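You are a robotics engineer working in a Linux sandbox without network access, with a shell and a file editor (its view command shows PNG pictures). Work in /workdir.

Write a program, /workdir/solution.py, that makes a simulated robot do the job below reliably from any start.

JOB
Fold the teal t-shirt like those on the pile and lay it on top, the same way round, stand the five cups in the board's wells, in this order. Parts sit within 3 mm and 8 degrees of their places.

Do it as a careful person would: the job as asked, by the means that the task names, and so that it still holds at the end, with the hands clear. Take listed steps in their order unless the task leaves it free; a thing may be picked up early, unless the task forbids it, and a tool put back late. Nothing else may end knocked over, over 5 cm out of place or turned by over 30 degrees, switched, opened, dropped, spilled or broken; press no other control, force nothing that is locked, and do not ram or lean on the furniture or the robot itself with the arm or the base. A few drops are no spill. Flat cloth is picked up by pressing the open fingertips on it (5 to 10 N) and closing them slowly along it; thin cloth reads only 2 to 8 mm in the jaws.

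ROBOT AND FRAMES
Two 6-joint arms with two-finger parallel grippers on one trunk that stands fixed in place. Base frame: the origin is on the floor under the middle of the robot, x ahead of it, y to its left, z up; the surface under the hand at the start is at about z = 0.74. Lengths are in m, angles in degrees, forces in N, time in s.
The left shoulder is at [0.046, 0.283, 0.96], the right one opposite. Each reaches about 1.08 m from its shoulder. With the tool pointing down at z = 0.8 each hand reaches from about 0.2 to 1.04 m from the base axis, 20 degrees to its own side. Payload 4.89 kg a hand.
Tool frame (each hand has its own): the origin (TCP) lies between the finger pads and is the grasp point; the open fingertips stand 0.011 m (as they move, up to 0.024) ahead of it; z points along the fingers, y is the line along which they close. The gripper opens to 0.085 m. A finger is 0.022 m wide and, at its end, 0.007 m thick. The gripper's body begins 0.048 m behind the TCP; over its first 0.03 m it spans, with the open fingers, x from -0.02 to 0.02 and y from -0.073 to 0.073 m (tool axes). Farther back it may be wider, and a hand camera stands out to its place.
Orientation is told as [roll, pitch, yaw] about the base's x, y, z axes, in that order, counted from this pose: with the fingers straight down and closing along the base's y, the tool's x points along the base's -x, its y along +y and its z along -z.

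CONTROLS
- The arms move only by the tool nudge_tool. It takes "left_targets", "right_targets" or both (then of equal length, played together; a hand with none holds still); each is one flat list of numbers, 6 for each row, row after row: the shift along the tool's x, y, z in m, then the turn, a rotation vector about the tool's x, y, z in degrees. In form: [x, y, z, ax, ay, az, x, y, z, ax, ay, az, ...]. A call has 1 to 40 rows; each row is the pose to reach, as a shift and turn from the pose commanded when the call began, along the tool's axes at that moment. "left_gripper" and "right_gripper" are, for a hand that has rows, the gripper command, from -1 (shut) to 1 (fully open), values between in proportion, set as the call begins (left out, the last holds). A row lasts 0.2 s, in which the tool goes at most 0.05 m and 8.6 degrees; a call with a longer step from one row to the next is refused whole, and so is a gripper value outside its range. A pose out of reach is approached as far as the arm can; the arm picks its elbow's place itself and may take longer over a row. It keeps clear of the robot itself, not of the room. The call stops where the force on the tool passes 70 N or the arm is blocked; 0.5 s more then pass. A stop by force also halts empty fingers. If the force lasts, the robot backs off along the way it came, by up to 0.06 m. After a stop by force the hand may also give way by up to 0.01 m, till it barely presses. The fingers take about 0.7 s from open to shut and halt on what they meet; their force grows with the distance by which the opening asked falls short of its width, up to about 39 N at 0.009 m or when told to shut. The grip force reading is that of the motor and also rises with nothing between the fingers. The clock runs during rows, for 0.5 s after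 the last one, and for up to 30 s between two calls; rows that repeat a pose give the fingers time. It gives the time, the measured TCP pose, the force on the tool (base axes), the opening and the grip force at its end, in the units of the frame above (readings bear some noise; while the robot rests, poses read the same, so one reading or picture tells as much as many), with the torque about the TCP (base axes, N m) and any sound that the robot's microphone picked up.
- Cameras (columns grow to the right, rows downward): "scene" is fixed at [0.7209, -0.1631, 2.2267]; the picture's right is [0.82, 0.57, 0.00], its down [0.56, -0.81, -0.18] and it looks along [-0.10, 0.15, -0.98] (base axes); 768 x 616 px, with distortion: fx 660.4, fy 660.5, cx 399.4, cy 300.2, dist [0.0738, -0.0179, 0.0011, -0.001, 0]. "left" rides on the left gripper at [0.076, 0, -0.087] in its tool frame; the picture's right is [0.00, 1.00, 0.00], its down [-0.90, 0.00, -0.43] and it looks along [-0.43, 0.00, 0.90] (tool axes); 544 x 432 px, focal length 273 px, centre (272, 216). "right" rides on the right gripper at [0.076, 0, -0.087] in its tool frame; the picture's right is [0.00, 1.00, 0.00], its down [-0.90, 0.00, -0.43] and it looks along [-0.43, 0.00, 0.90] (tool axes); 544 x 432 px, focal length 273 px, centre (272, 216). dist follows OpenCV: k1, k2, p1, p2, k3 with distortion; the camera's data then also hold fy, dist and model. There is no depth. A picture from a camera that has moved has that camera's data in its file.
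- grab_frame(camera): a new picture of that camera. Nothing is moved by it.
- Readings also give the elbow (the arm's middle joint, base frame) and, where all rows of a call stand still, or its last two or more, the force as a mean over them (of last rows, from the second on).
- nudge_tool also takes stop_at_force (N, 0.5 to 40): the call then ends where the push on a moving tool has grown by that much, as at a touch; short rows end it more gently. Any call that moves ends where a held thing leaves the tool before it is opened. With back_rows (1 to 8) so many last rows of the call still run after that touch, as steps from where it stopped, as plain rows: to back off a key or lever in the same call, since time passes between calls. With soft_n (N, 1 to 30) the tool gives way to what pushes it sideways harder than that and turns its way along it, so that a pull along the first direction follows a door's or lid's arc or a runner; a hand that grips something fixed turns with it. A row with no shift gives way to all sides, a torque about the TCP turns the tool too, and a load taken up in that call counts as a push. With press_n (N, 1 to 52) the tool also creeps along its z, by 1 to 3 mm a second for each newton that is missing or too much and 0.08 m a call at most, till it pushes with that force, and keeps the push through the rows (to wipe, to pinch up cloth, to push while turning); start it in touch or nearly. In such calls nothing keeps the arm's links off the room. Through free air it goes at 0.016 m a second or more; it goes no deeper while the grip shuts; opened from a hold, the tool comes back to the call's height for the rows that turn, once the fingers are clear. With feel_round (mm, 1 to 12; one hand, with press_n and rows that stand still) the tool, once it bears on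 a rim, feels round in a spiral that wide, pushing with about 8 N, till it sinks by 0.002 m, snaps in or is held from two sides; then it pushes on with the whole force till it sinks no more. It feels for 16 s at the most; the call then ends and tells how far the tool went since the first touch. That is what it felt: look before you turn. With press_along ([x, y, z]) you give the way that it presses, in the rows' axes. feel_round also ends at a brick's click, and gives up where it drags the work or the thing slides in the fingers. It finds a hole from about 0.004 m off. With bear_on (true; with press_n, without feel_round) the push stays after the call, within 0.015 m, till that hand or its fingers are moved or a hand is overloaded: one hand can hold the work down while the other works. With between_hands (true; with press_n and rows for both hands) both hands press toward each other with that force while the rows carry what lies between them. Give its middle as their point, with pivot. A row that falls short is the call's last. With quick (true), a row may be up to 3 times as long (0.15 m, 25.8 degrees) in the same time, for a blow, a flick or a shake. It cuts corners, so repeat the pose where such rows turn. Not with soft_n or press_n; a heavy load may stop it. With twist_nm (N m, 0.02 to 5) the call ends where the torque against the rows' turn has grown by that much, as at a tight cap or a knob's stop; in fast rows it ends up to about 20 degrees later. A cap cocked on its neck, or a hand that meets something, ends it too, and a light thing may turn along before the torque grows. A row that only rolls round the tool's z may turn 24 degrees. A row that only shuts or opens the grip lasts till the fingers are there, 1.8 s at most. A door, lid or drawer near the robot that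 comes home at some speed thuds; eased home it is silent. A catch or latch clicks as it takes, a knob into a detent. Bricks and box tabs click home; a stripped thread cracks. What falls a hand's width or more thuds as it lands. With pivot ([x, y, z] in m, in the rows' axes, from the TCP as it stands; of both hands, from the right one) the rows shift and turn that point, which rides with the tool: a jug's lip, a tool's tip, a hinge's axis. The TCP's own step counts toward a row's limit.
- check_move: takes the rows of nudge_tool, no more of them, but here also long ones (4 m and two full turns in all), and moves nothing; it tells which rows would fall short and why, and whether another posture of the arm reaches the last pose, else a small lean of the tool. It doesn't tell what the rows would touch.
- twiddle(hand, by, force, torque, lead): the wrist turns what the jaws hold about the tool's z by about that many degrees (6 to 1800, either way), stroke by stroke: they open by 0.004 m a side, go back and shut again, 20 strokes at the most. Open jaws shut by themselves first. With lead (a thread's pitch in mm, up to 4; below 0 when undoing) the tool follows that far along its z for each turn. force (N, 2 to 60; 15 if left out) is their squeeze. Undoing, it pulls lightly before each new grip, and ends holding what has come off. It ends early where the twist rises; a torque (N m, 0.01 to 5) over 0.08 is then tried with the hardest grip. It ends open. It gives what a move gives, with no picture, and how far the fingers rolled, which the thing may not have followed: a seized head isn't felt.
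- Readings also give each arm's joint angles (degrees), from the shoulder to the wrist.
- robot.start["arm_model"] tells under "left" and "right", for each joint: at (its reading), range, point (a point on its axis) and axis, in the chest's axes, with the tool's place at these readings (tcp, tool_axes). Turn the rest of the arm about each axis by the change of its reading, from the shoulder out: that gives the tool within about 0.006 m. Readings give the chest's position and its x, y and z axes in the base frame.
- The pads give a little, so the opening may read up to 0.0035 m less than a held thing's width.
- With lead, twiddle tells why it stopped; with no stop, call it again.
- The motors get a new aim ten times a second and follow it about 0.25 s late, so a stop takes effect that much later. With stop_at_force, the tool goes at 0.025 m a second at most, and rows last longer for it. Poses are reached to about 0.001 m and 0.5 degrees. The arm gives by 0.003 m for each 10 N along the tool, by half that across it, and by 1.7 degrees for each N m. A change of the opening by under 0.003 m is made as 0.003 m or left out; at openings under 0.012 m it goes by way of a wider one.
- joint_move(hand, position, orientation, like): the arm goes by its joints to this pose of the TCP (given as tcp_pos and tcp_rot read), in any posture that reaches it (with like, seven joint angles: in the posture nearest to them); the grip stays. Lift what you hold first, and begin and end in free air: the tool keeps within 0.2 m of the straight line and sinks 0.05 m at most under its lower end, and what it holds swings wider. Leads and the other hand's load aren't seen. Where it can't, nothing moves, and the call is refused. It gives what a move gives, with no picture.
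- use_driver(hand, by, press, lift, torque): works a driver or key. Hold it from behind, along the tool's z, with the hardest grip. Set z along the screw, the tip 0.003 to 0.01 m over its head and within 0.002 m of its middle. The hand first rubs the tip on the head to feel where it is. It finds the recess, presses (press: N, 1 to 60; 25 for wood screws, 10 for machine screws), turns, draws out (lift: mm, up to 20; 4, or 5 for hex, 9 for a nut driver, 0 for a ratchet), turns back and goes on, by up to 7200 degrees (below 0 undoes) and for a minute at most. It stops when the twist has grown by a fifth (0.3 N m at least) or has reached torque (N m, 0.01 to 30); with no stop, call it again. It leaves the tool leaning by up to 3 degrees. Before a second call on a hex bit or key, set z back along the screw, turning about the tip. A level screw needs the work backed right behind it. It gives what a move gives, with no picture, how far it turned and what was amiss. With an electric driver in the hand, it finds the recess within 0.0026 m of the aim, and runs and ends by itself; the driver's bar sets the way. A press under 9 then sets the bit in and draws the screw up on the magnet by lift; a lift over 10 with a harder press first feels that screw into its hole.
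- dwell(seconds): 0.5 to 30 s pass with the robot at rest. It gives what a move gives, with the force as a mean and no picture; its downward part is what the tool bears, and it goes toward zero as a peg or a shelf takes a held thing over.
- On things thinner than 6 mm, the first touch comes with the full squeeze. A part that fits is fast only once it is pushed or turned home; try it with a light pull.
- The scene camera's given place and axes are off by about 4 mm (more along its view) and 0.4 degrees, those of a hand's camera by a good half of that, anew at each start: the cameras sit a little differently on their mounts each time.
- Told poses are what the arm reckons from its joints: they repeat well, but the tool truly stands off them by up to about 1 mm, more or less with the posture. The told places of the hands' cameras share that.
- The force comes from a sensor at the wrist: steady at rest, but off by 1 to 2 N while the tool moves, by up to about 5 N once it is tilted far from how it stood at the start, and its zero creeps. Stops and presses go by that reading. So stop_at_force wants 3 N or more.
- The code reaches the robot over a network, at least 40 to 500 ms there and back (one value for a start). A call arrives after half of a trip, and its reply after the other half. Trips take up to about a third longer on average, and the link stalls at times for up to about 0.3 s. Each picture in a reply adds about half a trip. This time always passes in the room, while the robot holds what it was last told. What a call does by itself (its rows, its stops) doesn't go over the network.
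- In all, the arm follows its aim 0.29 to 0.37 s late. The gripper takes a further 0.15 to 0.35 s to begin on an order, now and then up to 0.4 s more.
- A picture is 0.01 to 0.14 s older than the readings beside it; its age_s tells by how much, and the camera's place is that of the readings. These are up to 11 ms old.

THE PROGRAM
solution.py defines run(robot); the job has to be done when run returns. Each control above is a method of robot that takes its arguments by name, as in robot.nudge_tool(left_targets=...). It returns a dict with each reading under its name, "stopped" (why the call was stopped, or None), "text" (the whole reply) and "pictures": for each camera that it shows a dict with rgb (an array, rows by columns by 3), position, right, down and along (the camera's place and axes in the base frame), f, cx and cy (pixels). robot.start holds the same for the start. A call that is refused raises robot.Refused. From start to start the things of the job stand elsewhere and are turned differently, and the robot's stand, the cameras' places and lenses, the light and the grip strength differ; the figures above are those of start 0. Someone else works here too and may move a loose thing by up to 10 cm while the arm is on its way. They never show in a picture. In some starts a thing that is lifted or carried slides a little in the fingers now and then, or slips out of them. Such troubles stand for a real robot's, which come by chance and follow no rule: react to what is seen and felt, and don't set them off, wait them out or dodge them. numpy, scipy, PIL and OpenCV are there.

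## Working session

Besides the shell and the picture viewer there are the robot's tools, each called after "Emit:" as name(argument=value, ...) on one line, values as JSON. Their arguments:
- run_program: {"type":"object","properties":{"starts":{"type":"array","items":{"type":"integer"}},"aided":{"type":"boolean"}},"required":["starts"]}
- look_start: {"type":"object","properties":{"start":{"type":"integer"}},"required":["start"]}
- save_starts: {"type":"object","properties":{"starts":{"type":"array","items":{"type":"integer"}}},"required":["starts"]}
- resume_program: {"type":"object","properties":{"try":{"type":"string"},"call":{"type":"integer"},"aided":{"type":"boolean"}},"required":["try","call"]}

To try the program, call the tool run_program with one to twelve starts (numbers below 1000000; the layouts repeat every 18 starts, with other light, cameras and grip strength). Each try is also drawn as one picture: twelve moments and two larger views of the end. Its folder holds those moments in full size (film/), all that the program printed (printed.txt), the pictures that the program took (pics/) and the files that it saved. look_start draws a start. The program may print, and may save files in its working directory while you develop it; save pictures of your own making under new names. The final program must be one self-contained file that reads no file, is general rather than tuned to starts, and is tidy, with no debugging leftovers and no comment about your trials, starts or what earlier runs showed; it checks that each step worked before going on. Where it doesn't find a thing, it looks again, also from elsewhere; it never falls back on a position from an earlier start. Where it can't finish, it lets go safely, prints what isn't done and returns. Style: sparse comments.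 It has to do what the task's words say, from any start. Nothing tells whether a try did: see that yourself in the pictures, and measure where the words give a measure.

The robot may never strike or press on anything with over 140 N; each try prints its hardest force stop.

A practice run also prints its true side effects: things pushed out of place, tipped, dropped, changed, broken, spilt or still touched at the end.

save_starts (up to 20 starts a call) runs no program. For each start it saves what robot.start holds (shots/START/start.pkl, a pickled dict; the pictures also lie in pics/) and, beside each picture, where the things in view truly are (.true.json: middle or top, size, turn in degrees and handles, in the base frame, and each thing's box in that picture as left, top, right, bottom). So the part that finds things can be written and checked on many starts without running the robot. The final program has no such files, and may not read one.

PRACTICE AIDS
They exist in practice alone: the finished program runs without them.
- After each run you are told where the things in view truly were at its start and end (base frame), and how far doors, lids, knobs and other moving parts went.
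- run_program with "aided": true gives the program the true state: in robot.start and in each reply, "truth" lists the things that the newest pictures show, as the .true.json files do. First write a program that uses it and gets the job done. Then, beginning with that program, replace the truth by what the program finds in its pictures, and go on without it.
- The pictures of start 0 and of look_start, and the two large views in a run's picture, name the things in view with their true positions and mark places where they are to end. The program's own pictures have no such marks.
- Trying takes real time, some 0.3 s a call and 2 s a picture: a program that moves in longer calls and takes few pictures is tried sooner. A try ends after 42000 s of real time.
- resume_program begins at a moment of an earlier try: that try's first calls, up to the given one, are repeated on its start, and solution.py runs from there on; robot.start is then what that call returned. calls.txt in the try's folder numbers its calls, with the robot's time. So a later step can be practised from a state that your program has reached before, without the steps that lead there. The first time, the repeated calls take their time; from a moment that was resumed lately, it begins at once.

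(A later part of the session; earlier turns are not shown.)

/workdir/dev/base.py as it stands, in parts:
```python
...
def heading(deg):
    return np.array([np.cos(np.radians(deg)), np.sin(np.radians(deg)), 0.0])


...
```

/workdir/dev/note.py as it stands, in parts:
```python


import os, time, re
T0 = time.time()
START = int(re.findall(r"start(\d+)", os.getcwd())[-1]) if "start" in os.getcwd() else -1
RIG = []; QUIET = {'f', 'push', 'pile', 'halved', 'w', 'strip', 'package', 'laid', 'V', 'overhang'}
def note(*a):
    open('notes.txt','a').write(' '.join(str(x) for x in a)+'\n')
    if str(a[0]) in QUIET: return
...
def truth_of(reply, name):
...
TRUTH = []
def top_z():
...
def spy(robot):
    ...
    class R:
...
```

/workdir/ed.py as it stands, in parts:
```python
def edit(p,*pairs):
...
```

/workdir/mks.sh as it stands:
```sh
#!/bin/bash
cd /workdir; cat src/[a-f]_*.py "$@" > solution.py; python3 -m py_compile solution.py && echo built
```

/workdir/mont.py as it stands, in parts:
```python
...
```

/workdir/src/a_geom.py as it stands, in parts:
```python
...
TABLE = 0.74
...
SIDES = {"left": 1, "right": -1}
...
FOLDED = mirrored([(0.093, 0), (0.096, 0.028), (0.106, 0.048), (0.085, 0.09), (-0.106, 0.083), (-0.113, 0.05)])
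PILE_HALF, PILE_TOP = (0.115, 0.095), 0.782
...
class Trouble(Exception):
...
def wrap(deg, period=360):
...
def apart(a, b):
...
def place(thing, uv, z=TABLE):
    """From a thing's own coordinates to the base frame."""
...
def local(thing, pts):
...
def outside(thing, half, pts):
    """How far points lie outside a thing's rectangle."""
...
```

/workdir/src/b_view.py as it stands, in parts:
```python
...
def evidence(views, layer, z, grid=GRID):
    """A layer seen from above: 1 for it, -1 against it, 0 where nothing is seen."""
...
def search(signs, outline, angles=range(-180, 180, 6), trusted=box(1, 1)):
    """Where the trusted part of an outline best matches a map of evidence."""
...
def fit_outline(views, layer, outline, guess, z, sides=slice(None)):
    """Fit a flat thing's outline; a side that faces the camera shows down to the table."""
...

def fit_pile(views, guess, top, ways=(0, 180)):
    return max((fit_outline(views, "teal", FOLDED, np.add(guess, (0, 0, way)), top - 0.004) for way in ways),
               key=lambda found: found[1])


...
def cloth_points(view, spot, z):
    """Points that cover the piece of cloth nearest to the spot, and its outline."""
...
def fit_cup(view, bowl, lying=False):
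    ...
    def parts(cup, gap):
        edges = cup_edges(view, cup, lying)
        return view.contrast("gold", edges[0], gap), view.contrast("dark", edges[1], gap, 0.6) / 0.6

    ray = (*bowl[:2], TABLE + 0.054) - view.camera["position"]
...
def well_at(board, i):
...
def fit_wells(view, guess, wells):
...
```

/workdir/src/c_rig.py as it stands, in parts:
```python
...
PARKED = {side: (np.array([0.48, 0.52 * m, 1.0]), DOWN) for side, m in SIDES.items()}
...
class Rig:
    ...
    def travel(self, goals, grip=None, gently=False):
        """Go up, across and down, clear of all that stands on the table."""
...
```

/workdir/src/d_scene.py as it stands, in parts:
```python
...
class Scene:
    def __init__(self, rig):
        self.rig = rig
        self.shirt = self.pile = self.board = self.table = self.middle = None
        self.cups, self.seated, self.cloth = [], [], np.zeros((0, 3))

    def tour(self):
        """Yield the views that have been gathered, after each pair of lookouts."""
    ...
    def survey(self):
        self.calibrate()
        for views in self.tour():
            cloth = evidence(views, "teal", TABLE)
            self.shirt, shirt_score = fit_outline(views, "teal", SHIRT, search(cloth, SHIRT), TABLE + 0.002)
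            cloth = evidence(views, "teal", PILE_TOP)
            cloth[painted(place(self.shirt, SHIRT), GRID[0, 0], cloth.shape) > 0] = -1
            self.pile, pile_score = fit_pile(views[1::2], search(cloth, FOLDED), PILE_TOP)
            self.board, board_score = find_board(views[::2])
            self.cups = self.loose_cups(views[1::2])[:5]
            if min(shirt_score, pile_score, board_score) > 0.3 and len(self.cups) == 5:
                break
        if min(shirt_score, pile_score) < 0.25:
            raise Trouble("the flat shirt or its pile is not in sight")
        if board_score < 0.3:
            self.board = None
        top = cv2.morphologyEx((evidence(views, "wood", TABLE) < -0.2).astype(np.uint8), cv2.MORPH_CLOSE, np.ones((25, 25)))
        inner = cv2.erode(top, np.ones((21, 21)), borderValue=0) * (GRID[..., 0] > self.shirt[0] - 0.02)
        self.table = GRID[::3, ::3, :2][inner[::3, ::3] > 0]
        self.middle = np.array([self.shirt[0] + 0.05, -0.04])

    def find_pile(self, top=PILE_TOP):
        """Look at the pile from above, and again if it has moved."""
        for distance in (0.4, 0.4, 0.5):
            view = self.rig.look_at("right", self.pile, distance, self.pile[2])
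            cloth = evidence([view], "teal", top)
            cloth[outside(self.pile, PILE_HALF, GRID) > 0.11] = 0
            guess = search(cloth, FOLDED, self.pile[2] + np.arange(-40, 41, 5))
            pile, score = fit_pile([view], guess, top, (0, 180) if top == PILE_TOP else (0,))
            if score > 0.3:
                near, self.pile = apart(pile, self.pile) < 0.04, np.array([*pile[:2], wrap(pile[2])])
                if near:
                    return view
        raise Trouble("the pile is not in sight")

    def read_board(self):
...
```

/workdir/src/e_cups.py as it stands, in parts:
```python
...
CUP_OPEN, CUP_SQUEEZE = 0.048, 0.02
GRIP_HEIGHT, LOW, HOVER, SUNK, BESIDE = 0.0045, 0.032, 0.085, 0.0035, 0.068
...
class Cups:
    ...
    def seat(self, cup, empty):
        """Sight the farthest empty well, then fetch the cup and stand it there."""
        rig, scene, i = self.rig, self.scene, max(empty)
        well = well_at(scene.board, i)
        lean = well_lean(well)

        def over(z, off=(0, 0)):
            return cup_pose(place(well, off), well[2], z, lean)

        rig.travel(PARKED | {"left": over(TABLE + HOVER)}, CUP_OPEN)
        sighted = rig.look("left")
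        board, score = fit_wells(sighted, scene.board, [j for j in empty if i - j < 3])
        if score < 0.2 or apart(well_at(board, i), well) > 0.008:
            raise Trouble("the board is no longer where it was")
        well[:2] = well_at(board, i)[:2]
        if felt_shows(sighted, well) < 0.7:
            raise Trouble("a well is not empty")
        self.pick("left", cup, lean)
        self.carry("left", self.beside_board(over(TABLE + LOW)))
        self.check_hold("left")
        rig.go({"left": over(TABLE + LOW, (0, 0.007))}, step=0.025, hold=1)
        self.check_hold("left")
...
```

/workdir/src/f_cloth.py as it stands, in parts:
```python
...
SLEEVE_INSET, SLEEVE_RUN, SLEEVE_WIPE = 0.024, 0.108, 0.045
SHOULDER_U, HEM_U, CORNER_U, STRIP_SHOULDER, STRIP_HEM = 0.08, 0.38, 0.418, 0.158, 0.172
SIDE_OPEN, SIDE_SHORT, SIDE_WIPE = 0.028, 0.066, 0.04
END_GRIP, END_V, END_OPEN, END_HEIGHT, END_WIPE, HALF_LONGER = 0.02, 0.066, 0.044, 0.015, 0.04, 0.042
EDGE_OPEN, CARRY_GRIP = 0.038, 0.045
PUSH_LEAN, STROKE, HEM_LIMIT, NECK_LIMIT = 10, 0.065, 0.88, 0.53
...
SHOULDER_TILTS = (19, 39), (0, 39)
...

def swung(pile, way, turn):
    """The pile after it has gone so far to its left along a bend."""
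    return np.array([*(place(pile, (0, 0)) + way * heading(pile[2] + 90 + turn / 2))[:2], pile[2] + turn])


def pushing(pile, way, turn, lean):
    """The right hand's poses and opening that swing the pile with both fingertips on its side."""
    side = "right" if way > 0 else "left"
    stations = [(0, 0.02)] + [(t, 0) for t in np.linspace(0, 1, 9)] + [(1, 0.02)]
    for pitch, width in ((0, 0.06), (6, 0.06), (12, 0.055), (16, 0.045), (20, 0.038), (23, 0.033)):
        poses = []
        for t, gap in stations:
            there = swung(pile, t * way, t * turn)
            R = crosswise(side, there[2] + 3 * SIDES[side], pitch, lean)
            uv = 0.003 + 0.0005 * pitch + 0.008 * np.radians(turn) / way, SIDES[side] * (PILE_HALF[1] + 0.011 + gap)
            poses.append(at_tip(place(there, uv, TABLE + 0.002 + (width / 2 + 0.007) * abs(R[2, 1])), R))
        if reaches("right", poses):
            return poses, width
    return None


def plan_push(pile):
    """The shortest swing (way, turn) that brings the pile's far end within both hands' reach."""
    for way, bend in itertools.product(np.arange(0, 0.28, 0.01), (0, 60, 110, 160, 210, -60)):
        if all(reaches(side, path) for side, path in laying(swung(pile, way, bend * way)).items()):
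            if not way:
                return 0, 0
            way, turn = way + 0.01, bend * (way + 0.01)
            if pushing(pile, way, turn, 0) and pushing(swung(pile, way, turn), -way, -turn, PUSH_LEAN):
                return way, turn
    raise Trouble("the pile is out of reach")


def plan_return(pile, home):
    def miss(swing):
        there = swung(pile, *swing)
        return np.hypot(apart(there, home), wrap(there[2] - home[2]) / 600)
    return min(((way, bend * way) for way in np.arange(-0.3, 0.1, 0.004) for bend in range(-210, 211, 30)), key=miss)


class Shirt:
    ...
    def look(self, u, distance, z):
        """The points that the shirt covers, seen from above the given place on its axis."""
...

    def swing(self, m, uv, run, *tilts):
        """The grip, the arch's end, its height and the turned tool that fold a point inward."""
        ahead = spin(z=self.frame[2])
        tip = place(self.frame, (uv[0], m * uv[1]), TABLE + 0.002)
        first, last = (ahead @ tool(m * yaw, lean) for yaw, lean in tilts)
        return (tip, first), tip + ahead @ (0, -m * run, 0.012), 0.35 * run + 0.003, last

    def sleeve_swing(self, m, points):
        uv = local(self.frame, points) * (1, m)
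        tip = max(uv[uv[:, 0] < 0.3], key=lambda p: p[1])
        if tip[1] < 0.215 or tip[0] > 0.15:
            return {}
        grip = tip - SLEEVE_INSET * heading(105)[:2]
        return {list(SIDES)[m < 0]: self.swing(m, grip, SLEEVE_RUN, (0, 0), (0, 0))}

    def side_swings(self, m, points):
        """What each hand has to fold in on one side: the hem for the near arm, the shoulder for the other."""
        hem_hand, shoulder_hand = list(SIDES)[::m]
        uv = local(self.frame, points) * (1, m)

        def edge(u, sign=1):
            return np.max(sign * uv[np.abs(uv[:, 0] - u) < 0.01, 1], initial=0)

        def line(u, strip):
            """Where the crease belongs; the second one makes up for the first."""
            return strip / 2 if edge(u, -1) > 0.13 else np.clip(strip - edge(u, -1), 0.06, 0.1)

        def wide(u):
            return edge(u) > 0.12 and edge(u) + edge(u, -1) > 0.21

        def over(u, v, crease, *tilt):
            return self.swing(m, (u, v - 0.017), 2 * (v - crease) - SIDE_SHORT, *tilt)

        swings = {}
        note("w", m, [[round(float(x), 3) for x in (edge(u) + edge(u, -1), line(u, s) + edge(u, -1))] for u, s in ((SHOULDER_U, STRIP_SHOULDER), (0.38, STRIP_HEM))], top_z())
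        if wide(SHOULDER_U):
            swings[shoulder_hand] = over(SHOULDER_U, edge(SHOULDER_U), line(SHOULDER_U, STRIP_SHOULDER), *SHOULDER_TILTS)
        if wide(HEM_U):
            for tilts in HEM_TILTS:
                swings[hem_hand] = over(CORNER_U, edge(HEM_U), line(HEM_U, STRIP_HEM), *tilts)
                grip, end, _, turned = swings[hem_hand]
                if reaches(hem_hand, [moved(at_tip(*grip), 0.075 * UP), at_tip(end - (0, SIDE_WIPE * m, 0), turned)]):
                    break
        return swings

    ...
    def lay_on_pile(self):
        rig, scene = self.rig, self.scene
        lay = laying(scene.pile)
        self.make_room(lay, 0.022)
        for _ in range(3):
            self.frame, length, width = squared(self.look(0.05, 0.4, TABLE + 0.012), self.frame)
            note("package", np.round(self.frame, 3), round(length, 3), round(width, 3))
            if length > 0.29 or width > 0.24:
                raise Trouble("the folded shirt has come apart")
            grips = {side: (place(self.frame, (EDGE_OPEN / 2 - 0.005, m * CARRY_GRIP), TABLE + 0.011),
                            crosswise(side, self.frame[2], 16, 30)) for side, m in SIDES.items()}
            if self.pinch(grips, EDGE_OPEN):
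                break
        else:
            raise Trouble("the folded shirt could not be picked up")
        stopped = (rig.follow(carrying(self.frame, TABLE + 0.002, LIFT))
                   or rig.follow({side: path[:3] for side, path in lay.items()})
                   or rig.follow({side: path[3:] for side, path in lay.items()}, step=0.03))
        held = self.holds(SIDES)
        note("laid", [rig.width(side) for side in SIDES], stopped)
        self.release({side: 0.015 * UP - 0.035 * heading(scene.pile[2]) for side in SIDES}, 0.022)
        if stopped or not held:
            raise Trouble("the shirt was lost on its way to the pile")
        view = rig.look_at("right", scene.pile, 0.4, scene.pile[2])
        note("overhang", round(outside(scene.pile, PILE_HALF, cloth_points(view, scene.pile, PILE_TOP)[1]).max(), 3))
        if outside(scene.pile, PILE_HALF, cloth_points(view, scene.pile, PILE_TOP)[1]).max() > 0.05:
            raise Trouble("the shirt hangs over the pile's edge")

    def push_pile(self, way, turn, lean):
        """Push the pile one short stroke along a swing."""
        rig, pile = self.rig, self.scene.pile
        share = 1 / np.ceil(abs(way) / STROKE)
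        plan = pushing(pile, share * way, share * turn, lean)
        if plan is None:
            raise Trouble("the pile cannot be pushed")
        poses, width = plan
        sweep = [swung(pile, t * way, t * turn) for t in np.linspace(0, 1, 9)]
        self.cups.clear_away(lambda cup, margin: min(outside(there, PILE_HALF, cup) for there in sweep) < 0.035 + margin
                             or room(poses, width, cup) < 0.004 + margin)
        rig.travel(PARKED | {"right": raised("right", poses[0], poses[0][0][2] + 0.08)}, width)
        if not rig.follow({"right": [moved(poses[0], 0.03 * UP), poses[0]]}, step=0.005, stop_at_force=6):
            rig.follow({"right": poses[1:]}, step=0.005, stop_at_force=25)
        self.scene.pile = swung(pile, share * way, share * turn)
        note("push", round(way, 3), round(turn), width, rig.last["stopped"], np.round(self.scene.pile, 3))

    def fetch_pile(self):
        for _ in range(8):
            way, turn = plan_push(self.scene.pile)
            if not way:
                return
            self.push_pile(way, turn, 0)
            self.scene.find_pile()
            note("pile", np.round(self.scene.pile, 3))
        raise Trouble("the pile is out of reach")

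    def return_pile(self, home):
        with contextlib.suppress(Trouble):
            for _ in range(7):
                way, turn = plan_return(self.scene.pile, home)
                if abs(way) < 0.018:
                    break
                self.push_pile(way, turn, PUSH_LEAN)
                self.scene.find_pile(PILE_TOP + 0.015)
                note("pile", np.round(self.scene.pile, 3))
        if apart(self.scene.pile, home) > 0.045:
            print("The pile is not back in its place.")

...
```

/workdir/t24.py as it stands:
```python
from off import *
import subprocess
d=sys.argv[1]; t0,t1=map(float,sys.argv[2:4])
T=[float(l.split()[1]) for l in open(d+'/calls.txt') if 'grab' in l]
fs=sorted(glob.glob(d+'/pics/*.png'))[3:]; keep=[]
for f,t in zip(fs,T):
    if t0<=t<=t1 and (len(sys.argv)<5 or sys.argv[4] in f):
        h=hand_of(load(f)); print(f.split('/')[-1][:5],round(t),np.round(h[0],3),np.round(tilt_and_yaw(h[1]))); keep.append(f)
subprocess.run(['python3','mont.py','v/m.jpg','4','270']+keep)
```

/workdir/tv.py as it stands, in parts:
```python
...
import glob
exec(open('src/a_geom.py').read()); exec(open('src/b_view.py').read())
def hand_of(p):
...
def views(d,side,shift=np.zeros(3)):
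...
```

View /workdir/v/m.jpg

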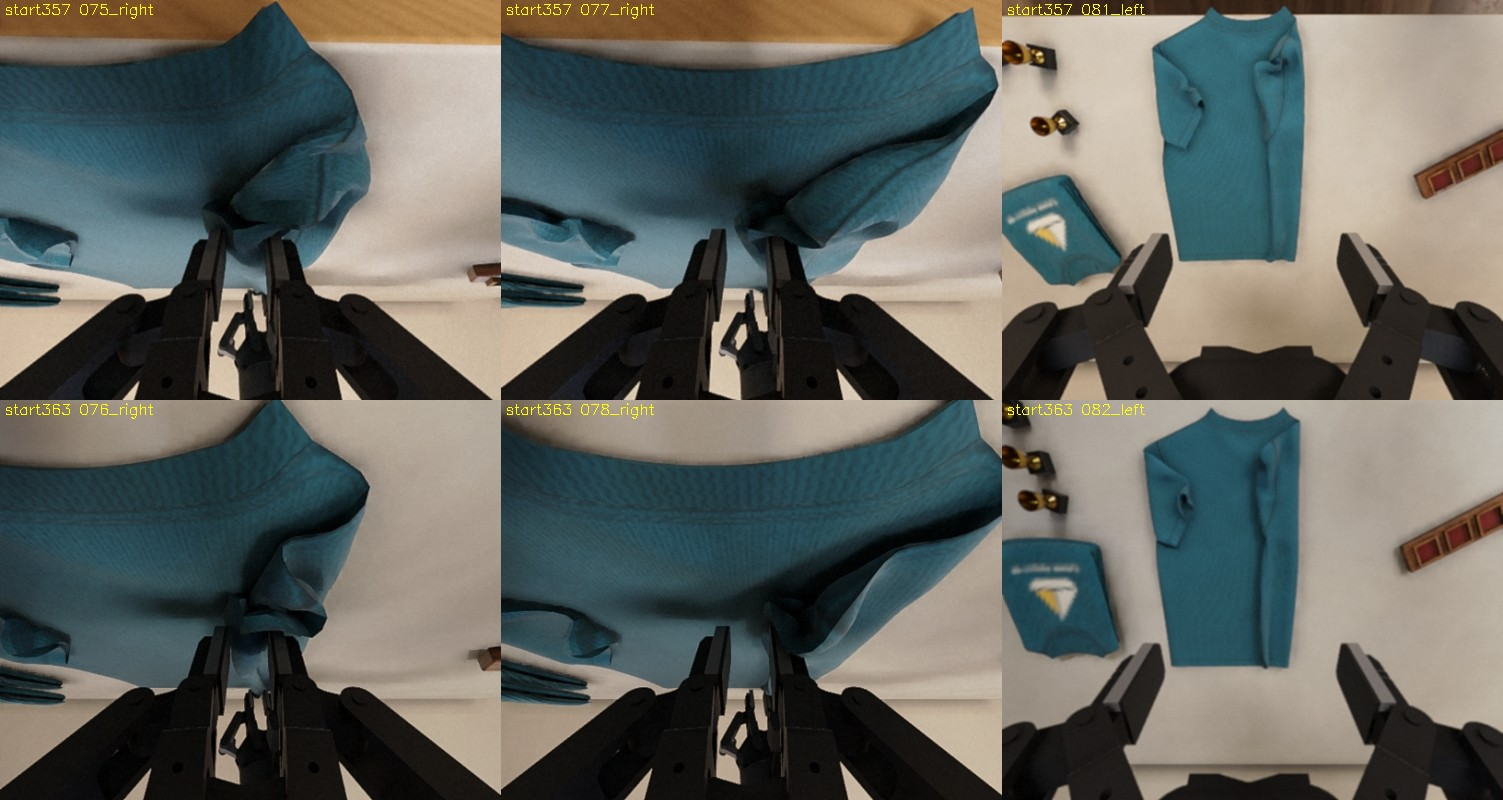

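```bash
cd /workdir; awk '{printf "%s:%s%s ", $1,$2,substr($4,1,1)}' runs/042_start358/calls.txt | cut -c1-1100; echo; python3 t24.py runs/042_start358 85 135
```

```text
1:1.9n 2:2.0g 3:2.2g 4:3.5n 5:3.6g 6:3.7g 7:5.2n 8:5.3g 9:5.4g 10:10.7n 11:10.7g 12:12.8n 13:14.0n 14:14.1g 15:15.2n 16:16.1n 17:17.3n 18:23.0n 19:25.7n 20:27.3n 21:28.8n 22:30.1n 23:31.7n 24:31.8g 25:34.2n 26:35.5n 27:35.6g 28:36.7n 29:37.6n 30:39.6n 31:40.7n 32:42.0n 33:44.1n 34:44.1g 35:46.6n 36:47.8n 37:47.9g 38:49.0n 39:50.7n 40:56.4n 41:59.1n 42:60.5n 43:62.0n 44:63.3n 45:65.4n 46:65.4g 47:68.0n 48:69.3n 49:69.3g 50:69.5g 51:70.7n 52:71.5n 53:72.8n 54:78.5n 55:79.6n 56:82.2n 57:83.7n 58:85.2n 59:86.4n 60:88.7n 61:88.8g 62:91.1n 63:92.4n 64:92.4g 65:93.6n 66:94.4n 67:96.7n 68:99.4n 69:101.0n 70:102.5n 71:103.8n 72:105.8n 73:105.9g 74:108.6n 75:109.8n 76:109.9g 77:110.0g 78:111.1n 79:112.0n 80:113.2n 81:114.5n 82:117.2n 83:118.8n 84:120.3n 85:121.8n 86:124.2n 87:124.2g 88:126.7n 89:127.9n 90:128.0g 91:128.1g 92:129.2n 93:130.1n 94:131.3n 95:132.8n 96:134.2n 97:138.1n 98:139.8n 99:141.2n 100:142.5n 101:144.9n 102:145.0g 103:148.0n 104:148.1g 105:150.5n 106:150.6g 107:152.7n 108:154.7n 109:154.7g 110:154.8g 111:155.9n 112:156.8n 113:158.1n 114:160.1n 115:162.5n 116:165.6n 117:168.5

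074_l 89 [0.646 0.014 1.219] [-0. -4.  1.]
078_r 92 [0.586 0.086 0.842] [ 17. -35.  26.]
089_l 106 [ 0.63  -0.012  1.212] [ 1. -7.  7.]
093_l 110 [ 0.607 -0.121  0.843] [ -8. -38. -13.]
094_r 110 [ 0.95  -0.122  0.843] [  5. -33.   9.]
106_l 124 [ 0.626 -0.01   1.215] [ 1. -7.  6.]
109_l 128 [0.541 0.057 0.845] [-20.  -2. -84.]
110_r 128 [ 0.556 -0.09   0.845] [20.  2. 96.]
```

View /workdir/v/m.jpg

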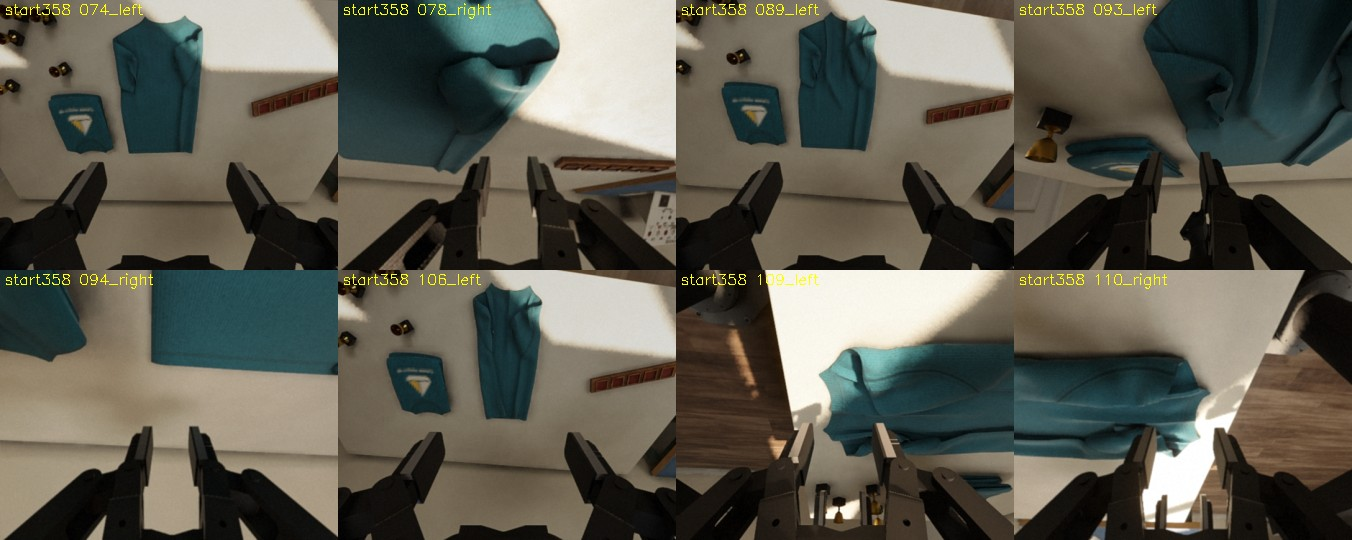

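```bash
cd /workdir && python3 - <<'E'
from ed import *
edit('src/d_scene.py',
('''        self.cups, self.seated, self.cloth = [], [], np.zeros((0, 3))
''','''        self.cups, self.seated, self.cloth = [], [], np.zeros((0, 3))
        self.pile_outline, self.pile_top = FOLDED, PILE_TOP
'''),
('''fit_pile(views[1::2], search(cloth, FOLDED), PILE_TOP)''','''fit_pile(views[1::2], FOLDED, search(cloth, FOLDED), PILE_TOP)'''),
('''    def find_pile(self, top=PILE_TOP):''','''    def find_pile(self):'''),
('''            cloth = evidence([view], "teal", top)
''','''            cloth = evidence([view], "teal", self.pile_top)
'''),
('''            guess = search(cloth, FOLDED, self.pile[2] + np.arange(-40, 41, 5))
            pile, score = fit_pile([view], guess, top, (0, 180) if top == PILE_TOP else (0,))
''','''            guess = search(cloth, self.pile_outline, self.pile[2] + np.arange(-40, 41, 5))
            pile, score = fit_pile([view], self.pile_outline, guess, self.pile_top)
'''),
('''                    return view
        raise Trouble("the pile is not in sight")''','''                    return
        raise Trouble("the pile is not in sight")'''))
edit('src/b_view.py',
('''def fit_pile(views, guess, top, ways=(0, 180)):
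    return max((fit_outline(views, "teal", FOLDED, np.add(guess, (0, 0, way)), top - 0.004) for way in ways),
''','''def fit_pile(views, outline, guess, top):
    ways = (0, 180) if outline is FOLDED else (0,)
    return max((fit_outline(views, "teal", outline, np.add(guess, (0, 0, way)), top - 0.004) for way in ways),
'''))
edit('src/f_cloth.py',
('''SIDE_OPEN, SIDE_SHORT, SIDE_WIPE = 0.028, 0.066, 0.04
''','''SIDE_OPEN, SIDE_SHORT, SIDE_WIPE = 0.028, 0.066, 0.04
FLAP_HEIGHT, SHOULDER_HEIGHT = 0.012, 0.019
'''),
('''def swung(pile, way, turn):
    """The pile after it has gone so far to its left along a bend."""
    return np.array([*(place(pile, (0, 0)) + way * heading(pile[2] + 90 + turn / 2))[:2], pile[2] + turn])


def pushing(pile, way, turn, lean):
    """The right hand's poses and opening that swing the pile with both fingertips on its side."""
    side = "right" if way > 0 else "left"
''','''def swung(pile, way, turn, slant=0):
    """The pile after it has gone so far to its left, along a bend that sets off at a slant."""
    return np.array([*(place(pile, (0, 0)) + way * heading(pile[2] + 90 + slant + turn / 2))[:2], pile[2] + turn])


def pushing(pile, way, turn, slant=0):
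    """The right hand's poses and opening that swing the pile with both fingertips on its side."""
    side, lean = ("right", 0) if way > 0 else ("left", PUSH_LEAN)
    off_centre = 0.008 * np.radians(turn) / way - SIDES[side] * PILE_HALF[1] * np.tan(np.radians(slant))
'''),
('''            there = swung(pile, t * way, t * turn)
''','''            there = swung(pile, t * way, t * turn, slant)
'''),
('''0.003 + 0.0005 * pitch + 0.008 * np.radians(turn) / way, SIDES''','''0.003 + 0.0005 * pitch + off_centre, SIDES'''),
('''if pushing(pile, way, turn, 0) and pushing(swung(pile, way, turn), -way, -turn, PUSH_LEAN):''',
 '''if pushing(pile, way, turn) and pushing(swung(pile, way, turn), -way, -turn):'''),
('''        return np.hypot(apart(there, home), wrap(there[2] - home[2]) / 600)
    return min(((way, bend * way) for way in np.arange(-0.3, 0.1, 0.004) for bend in range(-210, 211, 30)), key=miss)
''','''        return np.linalg.norm([apart(there, home), wrap(there[2] - home[2]) / 900, swing[2] / 4000])
    choices = itertools.product(np.arange(-0.3, 0.06, 0.005), range(-210, 211, 30), range(-18, 19, 6))
    return min(((way, bend * way, slant) for way, bend, slant in choices), key=miss)
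'''),
('''    def swing(self, m, uv, run, *tilts):''','''    def swing(self, m, uv, run, height, tilts):'''),
('''(0, -m * run, 0.012)''','''(0, -m * run, height)'''),
('''self.swing(m, grip, SLEEVE_RUN, (0, 0), (0, 0))''','''self.swing(m, grip, SLEEVE_RUN, FLAP_HEIGHT, ((0, 0), (0, 0)))'''),
('''edge(u) + edge(u, -1) > 0.21
''','''edge(u) + edge(u, -1) > (0.285 if m > 0 else 0.21)
'''),
('''        def over(u, v, crease, *tilt):
            return self.swing(m, (u, v - 0.017), 2 * (v - crease) - SIDE_SHORT, *tilt)
''','''        def over(u, v, crease, height, tilts):
            return self.swing(m, (u, v - 0.017), 2 * (v - crease) - SIDE_SHORT, height, tilts)
'''),
('''            swings[shoulder_hand] = over(SHOULDER_U, edge(SHOULDER_U), line(SHOULDER_U, STRIP_SHOULDER), *SHOULDER_TILTS)
''','''            crease = line(SHOULDER_U, STRIP_SHOULDER)
            swings[shoulder_hand] = over(SHOULDER_U, edge(SHOULDER_U), crease, SHOULDER_HEIGHT, SHOULDER_TILTS)
'''),
('''line(HEM_U, STRIP_HEM), *tilts)''','''line(HEM_U, STRIP_HEM), FLAP_HEIGHT, tilts)'''),
('''        note("overhang", round(outside(scene.pile, PILE_HALF, cloth_points(view, scene.pile, PILE_TOP)[1]).max(), 3))
        if outside(scene.pile, PILE_HALF, cloth_points(view, scene.pile, PILE_TOP)[1]).max() > 0.05:
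''','''        rim = cloth_points(view, scene.pile, PILE_TOP + 0.012)[1]
        scene.pile_outline, scene.pile_top = local(scene.pile, rim), PILE_TOP + 0.016
        note("overhang", np.round(scene.pile_outline.min(0), 3), np.round(scene.pile_outline.max(0), 3), top_z())
        if outside(scene.pile, PILE_HALF, rim).max() > 0.045:
'''),
('''    def push_pile(self, way, turn, lean):''','''    def push_pile(self, way, turn, slant=0):'''),
('''pushing(pile, share * way, share * turn, lean)''','''pushing(pile, share * way, share * turn, slant)'''),
('''[swung(pile, t * way, t * turn) for t in''','''[swung(pile, t * way, t * turn, slant) for t in'''),
('''swung(pile, share * way, share * turn)
        note("push", round(way, 3), round(turn), ''','''swung(pile, share * way, share * turn, slant)
        note("push", round(way, 3), round(turn), slant, '''),
('''self.push_pile(way, turn, 0)''','''self.push_pile(way, turn)'''),
('''                way, turn = plan_return(self.scene.pile, home)
                if abs(way) < 0.018:
                    break
                self.push_pile(way, turn, PUSH_LEAN)
                self.scene.find_pile(PILE_TOP + 0.015)
''','''                swing = plan_return(self.scene.pile, home)
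                if abs(swing[0]) < 0.018:
                    break
                self.push_pile(*swing)
                self.scene.find_pile()
'''))
edit('src/e_cups.py',
('''        rig.travel(PARKED | {"left": over(TABLE + HOVER)}, CUP_OPEN)
        sighted = rig.look("left")
        board, score = fit_wells(sighted, scene.board, [j for j in empty if i - j < 3])
        if score < 0.2 or apart(well_at(board, i), well) > 0.008:
''','''        rig.travel(PARKED | {"left": over(TABLE + HOVER)}, CUP_OPEN)
        sighted = rig.look("left")
        board, score = fit_wells(sighted, scene.board, [j for j in empty if i - j < 3])
        if score < 0.2 or apart(well_at(board, i), well) > 0.015:
'''))
E
grep -n "find_pile\|fit_pile" src/*.py dev/t_*.py; cat > dev/var.py <<'E'
STOP_AFTER = "cloth"
VARIANTS = {n: dict(SHOULDER_HEIGHT=.017) for n in (1010, 1016, 1020, 1023)}
E
python3 -c "print([(n,n%18) for n in (1010,1014,1022,1040,1016,1020,1023,1011,1024,1018)])"; ./mks.sh dev/note.py dev/t_full.py dev/var.py
```

```text
src/b_view.py:147:def fit_pile(views, outline, guess, top):
src/d_scene.py:52:            self.pile, pile_score = fit_pile(views[1::2], FOLDED, search(cloth, FOLDED), PILE_TOP)
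src/d_scene.py:66:    def find_pile(self):
src/d_scene.py:73:            pile, score = fit_pile([view], self.pile_outline, guess, self.pile_top)
src/f_cloth.py:332:            self.scene.find_pile()
src/f_cloth.py:343:                self.scene.find_pile()
src/f_cloth.py:351:        self.scene.find_pile()
[(1010, 2), (1014, 6), (1022, 14), (1040, 14), (1016, 8), (1020, 12), (1023, 15), (1011, 3), (1024, 16), (1018, 10)]
built
```

Emit:
run_program(starts=[1010,1014,1022,1040,1016,1020,1023,1018], aided=true)

```text
start 1010: the program ran to its end; ended at 357 s after 197 calls; force stops 0; side effects: none; picture: runs/049_start1010/film.png
truly, at the start (base frame, m): teal t-shirt middle [0.834, 0.0, 0.742], its own corners (two of the hem, then the upper outer ends) [[1.065, 0.167, 0.742], [1.065, -0.166, 0.742], [0.719, -0.252, 0.743], [0.719, 0.252, 0.743]], the middle of its top edge [0.631, 0.0, 0.742], 100% lying open; prize board middle [0.794, 0.436, 0.75], turned 35.0 degrees; prize cup middle [0.636, -0.365, 0.771], turned -117.0 degrees; prize cup middle [0.726, -0.456, 0.771], turned 159.0 degrees; prize cup middle [0.778, -0.525, 0.771], turned -95.0 degrees; prize cup middle [0.811, -0.323, 0.771], turned -117.0 degrees; prize cup middle [0.849, -0.201, 0.771], turned 105.0 degrees
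truly, at the end (base frame, m): teal t-shirt middle [0.96, -0.35, 0.795], its own corners (two of the hem, then the upper outer ends) [[1.037, -0.295, 0.79], [1.04, -0.368, 0.793], [1.03, -0.366, 0.802], [1.003, -0.302, 0.799]], the middle of its top edge [1.071, -0.348, 0.783], 29% lying open; prize board middle [0.794, 0.436, 0.75], turned 35.0 degrees; prize cup middle [0.636, -0.365, 0.771], turned -117.0 degrees; prize cup middle [0.726, -0.456, 0.771], turned 159.0 degrees; prize cup middle [0.778, -0.525, 0.771], turned -95.0 degrees; prize cup middle [0.775, -0.329, 0.771], turned -116.0 degrees; prize cup middle [0.745, -0.239, 0.771], turned 106.0 degrees; folded teal t-shirt middle [0.978, -0.349, 0.771], turned -85.0 degrees; folded teal t-shirt middle [0.972, -0.348, 0.75], turned -86.0 degrees
0.82

start 1014: the program ran to its end; ended at 286 s after 166 calls; force stops 0; side effects: none; picture: runs/049_start1014/film.png
truly, at the start (base frame, m): teal t-shirt middle [0.784, 0.0, 0.742], its own corners (two of the hem, then the upper outer ends) [[1.016, 0.166, 0.742], [1.015, -0.167, 0.742], [0.669, -0.253, 0.743], [0.669, 0.252, 0.743]], the middle of its top edge [0.581, 0.0, 0.742], 100% lying open; prize board middle [0.776, 0.404, 0.75], turned -47.0 degrees; prize cup middle [0.576, -0.291, 0.771], turned 149.0 degrees; prize cup middle [0.565, -0.362, 0.771], turned -77.0 degrees; prize cup middle [0.611, -0.485, 0.771], turned 120.0 degrees; prize cup middle [0.623, -0.361, 0.771], turned -108.0 degrees; prize cup middle [0.564, -0.429, 0.771], turned -89.0 degrees
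truly, at the end (base frame, m): teal t-shirt middle [0.942, -0.361, 0.795], its own corners (two of the hem, then the upper outer ends) [[0.985, -0.341, 0.79], [0.977, -0.381, 0.799], [1.039, -0.381, 0.799], [0.984, -0.338, 0.805]], the middle of its top edge [1.063, -0.345, 0.783], 29% lying open; prize board middle [0.776, 0.404, 0.75], turned -47.0 degrees; prize cup middle [0.576, -0.291, 0.771], turned 149.0 degrees; prize cup middle [0.565, -0.362, 0.771], turned -77.0 degrees; prize cup middle [0.611, -0.485, 0.771], turned 120.0 degrees; prize cup middle [0.623, -0.361, 0.771], turned -108.0 degrees; prize cup middle [0.564, -0.429, 0.771], turned -89.0 degrees; folded teal t-shirt middle [0.958, -0.356, 0.771], turned -83.0 degrees; folded teal t-shirt middle [0.953, -0.355, 0.75], turned -83.0 degrees
[33s 111w] MISSED [0.0] [5.5]
0.816

start 1022: the program ran to its end; ended at 350 s after 193 calls; force stops 0; side effects: none; picture: runs/049_start1022/film.png
truly, at the start (base frame, m): teal t-shirt middle [0.834, -0.05, 0.742], its own corners (two of the hem, then the upper outer ends) [[1.066, 0.116, 0.742], [1.065, -0.217, 0.742], [0.719, -0.303, 0.743], [0.719, 0.202, 0.743]], the middle of its top edge [0.631, -0.05, 0.742], 100% lying open; prize board middle [0.825, 0.417, 0.75], turned -136.0 degrees; prize cup middle [0.609, -0.536, 0.771], turned -117.0 degrees; prize cup middle [0.635, -0.357, 0.771], turned -172.0 degrees; prize cup middle [0.751, -0.486, 0.771], turned -144.0 degrees; prize cup middle [0.669, -0.548, 0.771], turned -170.0 degrees; prize cup middle [0.712, -0.405, 0.771], turned -97.0 degrees
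truly, at the end (base frame, m): teal t-shirt middle [0.922, -0.402, 0.791], its own corners (two of the hem, then the upper outer ends) [[0.982, -0.405, 0.794], [0.984, -0.442, 0.79], [0.958, -0.445, 0.81], [1.028, -0.333, 0.78]], the middle of its top edge [1.023, -0.474, 0.783], 33% lying open; prize board middle [0.825, 0.417, 0.75], turned -136.0 degrees; prize cup middle [0.609, -0.536, 0.771], turned -117.0 degrees; prize cup middle [0.635, -0.357, 0.771], turned -172.0 degrees; prize cup middle [0.751, -0.486, 0.771], turned -144.0 degrees; prize cup middle [0.669, -0.548, 0.771], turned -170.0 degrees; prize cup middle [0.712, -0.405, 0.771], turned -97.0 degrees; folded teal t-shirt middle [0.937, -0.404, 0.771], turned -107.0 degrees; folded teal t-shirt middle [0.933, -0.399, 0.75], turned -107.0 degrees
[38s 189w] MISSED [0.0008] [8.0]
[69s 392w] MISSED [0.0] [8.2]
0.815

start 1040: the program ran to its end; ended at 303 s after 170 calls; force stops 0; side effects: none; picture: runs/049_start1040/film.png
truly, at the start (base frame, m): teal t-shirt middle [0.834, -0.05, 0.742], its own corners (two of the hem, then the upper outer ends) [[1.066, 0.116, 0.742], [1.065, -0.217, 0.742], [0.719, -0.303, 0.743], [0.719, 0.202, 0.743]], the middle of its top edge [0.631, -0.05, 0.742], 100% lying open; prize board middle [0.825, 0.417, 0.75], turned -136.0 degrees; prize cup middle [0.609, -0.536, 0.771], turned -117.0 degrees; prize cup middle [0.635, -0.357, 0.771], turned -172.0 degrees; prize cup middle [0.751, -0.486, 0.771], turned -144.0 degrees; prize cup middle [0.669, -0.548, 0.771], turned -170.0 degrees; prize cup middle [0.712, -0.405, 0.771], turned -97.0 degrees
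truly, at the end (base frame, m): teal t-shirt middle [0.931, -0.401, 0.795], its own corners (two of the hem, then the upper outer ends) [[0.995, -0.399, 0.79], [0.99, -0.417, 0.789], [0.978, -0.452, 0.805], [0.992, -0.395, 0.811]], the middle of its top edge [1.029, -0.441, 0.783], 27% lying open; prize board middle [0.825, 0.417, 0.75], turned -136.0 degrees; prize cup middle [0.609, -0.536, 0.771], turned -117.0 degrees; prize cup middle [0.635, -0.357, 0.771], turned -172.0 degrees; prize cup middle [0.751, -0.486, 0.771], turned -144.0 degrees; prize cup middle [0.669, -0.548, 0.771], turned -170.0 degrees; prize cup middle [0.712, -0.405, 0.771], turned -97.0 degrees; folded teal t-shirt middle [0.953, -0.406, 0.771], turned -102.0 degrees; folded teal t-shirt middle [0.947, -0.402, 0.75], turned -102.0 degrees
0.816

start 1016: the program ran to its end; ended at 280 s after 168 calls; force stops 0; side effects: none; picture: runs/049_start1016/film.png
truly, at the start (base frame, m): teal t-shirt middle [0.784, 0.0, 0.742], its own corners (two of the hem, then the upper outer ends) [[1.016, 0.166, 0.742], [1.015, -0.167, 0.742], [0.669, -0.253, 0.743], [0.669, 0.252, 0.743]], the middle of its top edge [0.581, 0.0, 0.742], 100% lying open; prize board middle [0.725, 0.406, 0.75], turned -151.0 degrees; prize cup middle [0.584, -0.248, 0.771], turned -170.0 degrees; prize cup middle [0.698, -0.472, 0.771], turned -135.0 degrees; prize cup middle [0.58, -0.332, 0.771], turned -172.0 degrees; prize cup middle [0.682, -0.558, 0.771], turned -84.0 degrees; prize cup middle [0.602, -0.455, 0.771], turned -138.0 degrees; folded teal t-shirt middle [0.909, -0.338, 0.771], turned -77.0 degrees; folded teal t-shirt middle [0.905, -0.345, 0.75], turned -79.0 degrees
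truly, at the end (base frame, m): teal t-shirt middle [0.907, -0.335, 0.793], its own corners (two of the hem, then the upper outer ends) [[0.971, -0.271, 0.789], [0.962, -0.333, 0.789], [0.974, -0.362, 0.805], [0.986, -0.28, 0.783]], the middle of its top edge [1.028, -0.339, 0.783], 32% lying open; prize board middle [0.725, 0.406, 0.75], turned -151.0 degrees; prize cup middle [0.669, -0.33, 0.771], turned -170.0 degrees; prize cup middle [0.698, -0.472, 0.771], turned -135.0 degrees; prize cup middle [0.58, -0.332, 0.771], turned -172.0 degrees; prize cup middle [0.682, -0.558, 0.771], turned -84.0 degrees; prize cup middle [0.602, -0.455, 0.771], turned -138.0 degrees; folded teal t-shirt middle [0.912, -0.331, 0.771], turned -76.0 degrees; folded teal t-shirt middle [0.907, -0.334, 0.75], turned -77.0 degrees
[77s 369w] MISSED [0.0] [8.1]
0.817

start 1020: the program ran to its end; ended at 258 s after 152 calls; force stops 0; side effects: none; picture: runs/049_start1020/film.png
truly, at the start (base frame, m): teal t-shirt middle [0.834, 0.05, 0.742], its own corners (two of the hem, then the upper outer ends) [[1.066, 0.216, 0.742], [1.065, -0.117, 0.742], [0.719, -0.203, 0.743], [0.719, 0.302, 0.743]], the middle of its top edge [0.631, 0.05, 0.742], 100% lying open; prize board middle [0.77, 0.452, 0.75], turned 106.0 degrees; prize cup middle [0.622, -0.333, 0.771], turned -151.0 degrees; prize cup middle [0.635, -0.404, 0.771], turned -166.0 degrees; prize cup middle [0.701, -0.475, 0.771], turned 112.0 degrees; prize cup middle [0.678, -0.303, 0.771], turned 93.0 degrees; prize cup middle [0.641, -0.218, 0.771], turned 16.0 degrees; folded teal t-shirt middle [0.887, -0.34, 0.771], turned -98.0 degrees; folded teal t-shirt middle [0.881, -0.345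, 0.75], turned -100.0 degrees
truly, at the end (base frame, m): teal t-shirt middle [0.874, -0.332, 0.793], its own corners (two of the hem, then the upper outer ends) [[0.945, -0.322, 0.79], [0.949, -0.379, 0.788], [0.959, -0.32, 0.785], [0.915, -0.306, 0.797]], the middle of its top edge [0.991, -0.343, 0.784], 31% lying open; prize board middle [0.77, 0.452, 0.75], turned 106.0 degrees; prize cup middle [0.622, -0.333, 0.771], turned -151.0 degrees; prize cup middle [0.635, -0.404, 0.771], turned -166.0 degrees; prize cup middle [0.701, -0.475, 0.771], turned 112.0 degrees; prize cup middle [0.678, -0.303, 0.771], turned 93.0 degrees; prize cup middle [0.624, -0.24, 0.771], turned -4.0 degrees; folded teal t-shirt middle [0.886, -0.334, 0.771], turned -98.0 degrees; folded teal t-shirt middle [0.881, -0.334, 0.75], turned -99.0 degrees
[76s 399w] LOST [0.0004] None
0.816

start 1023: the program ran to its end; ended at 252 s after 153 calls; force stops 0; side effects: none; picture: runs/049_start1023/film.png
truly, at the start (base frame, m): teal t-shirt middle [0.784, 0.0, 0.742], its own corners (two of the hem, then the upper outer ends) [[1.016, 0.166, 0.742], [1.015, -0.167, 0.742], [0.669, -0.253, 0.743], [0.669, 0.252, 0.743]], the middle of its top edge [0.581, 0.0, 0.742], 100% lying open; prize board middle [0.721, 0.438, 0.75], turned -148.0 degrees; prize cup middle [0.58, -0.315, 0.771], turned 79.0 degrees; prize cup middle [0.677, -0.311, 0.771], turned -143.0 degrees; prize cup middle [0.578, -0.396, 0.771], turned -75.0 degrees; prize cup middle [0.657, -0.463, 0.771], turned -136.0 degrees; prize cup middle [0.585, -0.471, 0.771], turned -57.0 degrees; folded teal t-shirt middle [0.896, -0.373, 0.771], turned -70.0 degrees; folded teal t-shirt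 middle [0.893, -0.381, 0.75], turned -72.0 degrees
truly, at the end (base frame, m): teal t-shirt middle [0.887, -0.371, 0.795], its own corners (two of the hem, then the upper outer ends) [[0.955, -0.327, 0.802], [0.967, -0.396, 0.803], [0.905, -0.351, 0.803], [0.932, -0.309, 0.806]], the middle of its top edge [0.988, -0.34, 0.783], 29% lying open; prize board middle [0.721, 0.438, 0.75], turned -148.0 degrees; prize cup middle [0.58, -0.315, 0.771], turned 79.0 degrees; prize cup middle [0.677, -0.311, 0.771], turned -143.0 degrees; prize cup middle [0.578, -0.396, 0.771], turned -75.0 degrees; prize cup middle [0.657, -0.463, 0.771], turned -136.0 degrees; prize cup middle [0.585, -0.471, 0.771], turned -57.0 degrees; folded teal t-shirt middle [0.899, -0.367, 0.771], turned -67.0 degrees; folded teal t-shirt middle [0.895, -0.371, 0.75], turned -69.0 degrees
[37s 201w] MISSED [0.0003] [9.9]
0.818

start 1018: the program ran to its end; ended at 385 s after 196 calls; force stops 0; side effects: none; picture: runs/049_start1018/film.png
truly, at the start (base frame, m): teal t-shirt middle [0.834, 0.0, 0.742], its own corners (two of the hem, then the upper outer ends) [[1.066, 0.166, 0.742], [1.065, -0.167, 0.742], [0.719, -0.253, 0.743], [0.719, 0.252, 0.743]], the middle of its top edge [0.631, 0.0, 0.742], 100% lying open; prize board middle [0.74, 0.323, 0.75], turned 80.0 degrees; prize cup middle [0.667, -0.425, 0.771], turned 104.0 degrees; prize cup middle [0.791, -0.259, 0.771], turned 129.0 degrees; prize cup middle [0.756, -0.326, 0.771], turned -58.0 degrees; prize cup middle [0.731, -0.393, 0.771], turned 120.0 degrees; prize cup middle [0.703, -0.533, 0.771], turned 61.0 degrees; folded teal t-shirt middle [0.963, -0.337, 0.771], turned -82.0 degrees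; folded teal t-shirt middle [0.958, -0.344, 0.75], turned -85.0 degrees
truly, at the end (base frame, m): teal t-shirt middle [0.949, -0.336, 0.795], its own corners (two of the hem, then the upper outer ends) [[1.016, -0.317, 0.799], [0.991, -0.374, 0.801], [1.024, -0.35, 0.802], [1.003, -0.288, 0.805]], the middle of its top edge [1.059, -0.31, 0.783], 29% lying open; prize board middle [0.74, 0.323, 0.75], turned 80.0 degrees; prize cup middle [0.667, -0.425, 0.771], turned 104.0 degrees; prize cup middle [0.669, -0.314, 0.771], turned 129.0 degrees; prize cup middle [0.745, -0.27, 0.771], turned -58.0 degrees; prize cup middle [0.731, -0.393, 0.771], turned 120.0 degrees; prize cup middle [0.703, -0.533, 0.771], turned 61.0 degrees; folded teal t-shirt middle [0.966, -0.334, 0.771], turned -79.0 degrees; folded teal t-shirt middle [0.961, -0.334, 0.75], turned -80.0 degrees
[72s 243w] MISSED [0.0004] [7.9]
0.815
```

```bash
cd /workdir; for d in runs/049_*; do echo $d $(grep -E '^(strip|package|overhang)' $d/notes.txt | cut -c1-70 | tr '\n' '|'); grep '^w' $d/notes.txt | tr '\n' '|'; echo; done; python3 rep3.py runs/049_*; python3 endv.py runs/049_*; python3 mont.py v/side.jpg 4 300 $(for d in runs/049_*; do ls $d/pics/*_right.png | tail -1; done)
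```

```text
runs/049_start1010 strip [0.572 0.034 2.046] 0.435 0.181 0.774|strip [0.689 0.033 5.246] 0.227 0.189 0.784|package [0.689 0.032 5.102] 0.228 0.192|overhang [-0.118 -0.102] [0.096 0.102] 0.82|
w 1 [[0.316, 0.231], [0.324, 0.25]] 0.764|w 1 [[0.238, 0.23], [0.25, 0.248]] 0.765|w -1 [[0.238, 0.158], [0.25, 0.172]] 0.765|w -1 [[0.172, 0.158], [0.174, 0.172]] 0.774|
runs/049_start1014 strip [0.534 0.027 0.133] 0.43 0.164 0.771|strip [0.699 0.026 0.479] 0.232 0.169 0.782|package [ 0.699 0.028 -0.616] 0.231 0.169|overhang [-0.123 -0.096] [0.118 0.099] 0.816|
w 1 [[0.302, 0.223], [0.324, 0.25]] 0.769|w 1 [[0.245, 0.223], [0.249, 0.248]] 0.77|w -1 [[0.245, 0.162], [0.249, 0.172]] 0.77|w -1 [[0.157, 0.161], [0.159, 0.172]] 0.771|
runs/049_start1016 strip [ 0.525 -0. 1.861] 0.437 0.177 0.778|strip [0.693 0.009 6.008] 0.236 0.188 0.791|package [0.692 0.008 6.007] 0.236 0.188|overhang [-0.114 -0.11 ] [0.122 0.114] 0.817|
w 1 [[0.306, 0.23], [0.324, 0.25]] 0.764|w 1 [[0.245, 0.23], [0.251, 0.249]] 0.77|w -1 [[0.245, 0.158], [0.251, 0.172]] 0.77|w -1 [[0.175, 0.158], [0.166, 0.172]] 0.778|
runs/049_start1018 strip [0.576 0.019 2.614] 0.434 0.175 0.769|strip [0.692 0.011 6.145] 0.232 0.203 0.777|package [0.691 0.011 5.653] 0.232 0.204|overhang [-0.118 -0.098] [0.109 0.1 ] 0.815|
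w 1 [[0.318, 0.237], [0.324, 0.25]] 0.771|w 1 [[0.244, 0.235], [0.246, 0.248]] 0.768|w -1 [[0.244, 0.158], [0.246, 0.172]] 0.768|w -1 [[0.167, 0.158], [0.169, 0.172]] 0.769|
runs/049_start1020 strip [0.58 0.06 2.623] 0.427 0.175 0.772|strip [0.695 0.06 1.054] 0.236 0.182 0.781|package [0.693 0.06 0.673] 0.237 0.183|overhang [-0.12 -0.102] [0.113 0.109] 0.816|
w 1 [[0.328, 0.254], [0.322, 0.25]] 0.766|w 1 [[0.266, 0.251], [0.259, 0.25]] 0.765|w -1 [[0.266, 0.158], [0.259, 0.172]] 0.765|w -1 [[0.171, 0.158], [0.162, 0.172]] 0.772|
runs/049_start1022 strip [0.579 0.026 2.759] 0.431 0.179 0.772|strip [0.699 0.04 4.353] 0.24 0.188 0.789|package [0.698 0.039 4.348] 0.241 0.189|overhang [-0.129 -0.113] [0.116 0.107] 0.815|
w 1 [[0.312, 0.238], [0.324, 0.253]] 0.771|w 1 [[0.254, 0.237], [0.255, 0.252]] 0.771|w -1 [[0.254, 0.158], [0.255, 0.172]] 0.771|w -1 [[0.177, 0.158], [0.162, 0.172]] 0.772|
runs/049_start1023 strip [0.527 0.014 0.548] 0.435 0.17 0.78|strip [6.880e-01 3.000e-03 6.559e+00] 0.217 0.188 0.787|package [6.870e-01 3.000e-03 6.084e+00] 0.216 0.188|overhang [-0.117 -0.106] [0.11 0.102] 0.818|
w 1 [[0.332, 0.255], [0.324, 0.251]] 0.785|w 1 [[0.26, 0.255], [0.248, 0.25]] 0.783|w -1 [[0.26, 0.158], [0.248, 0.172]] 0.783|w -1 [[0.161, 0.158], [0.163, 0.172]] 0.78|
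runs/049_start1040 strip [0.588 0.039 3.565] 0.431 0.176 0.775|strip [0.701 0.032 7.829] 0.218 0.178 0.777|package [0.698 0.032 7.598] 0.219 0.179|overhang [-0.123 -0.094] [0.102 0.101] 0.817|
w 1 [[0.318, 0.238], [0.326, 0.251]] 0.762|w 1 [[0.254, 0.238], [0.25, 0.249]] 0.767|w -1 [[0.254, 0.158], [0.25, 0.172]] 0.767|w -1 [[0.175, 0.158], [0.153, 0.172]] 0.775|
```

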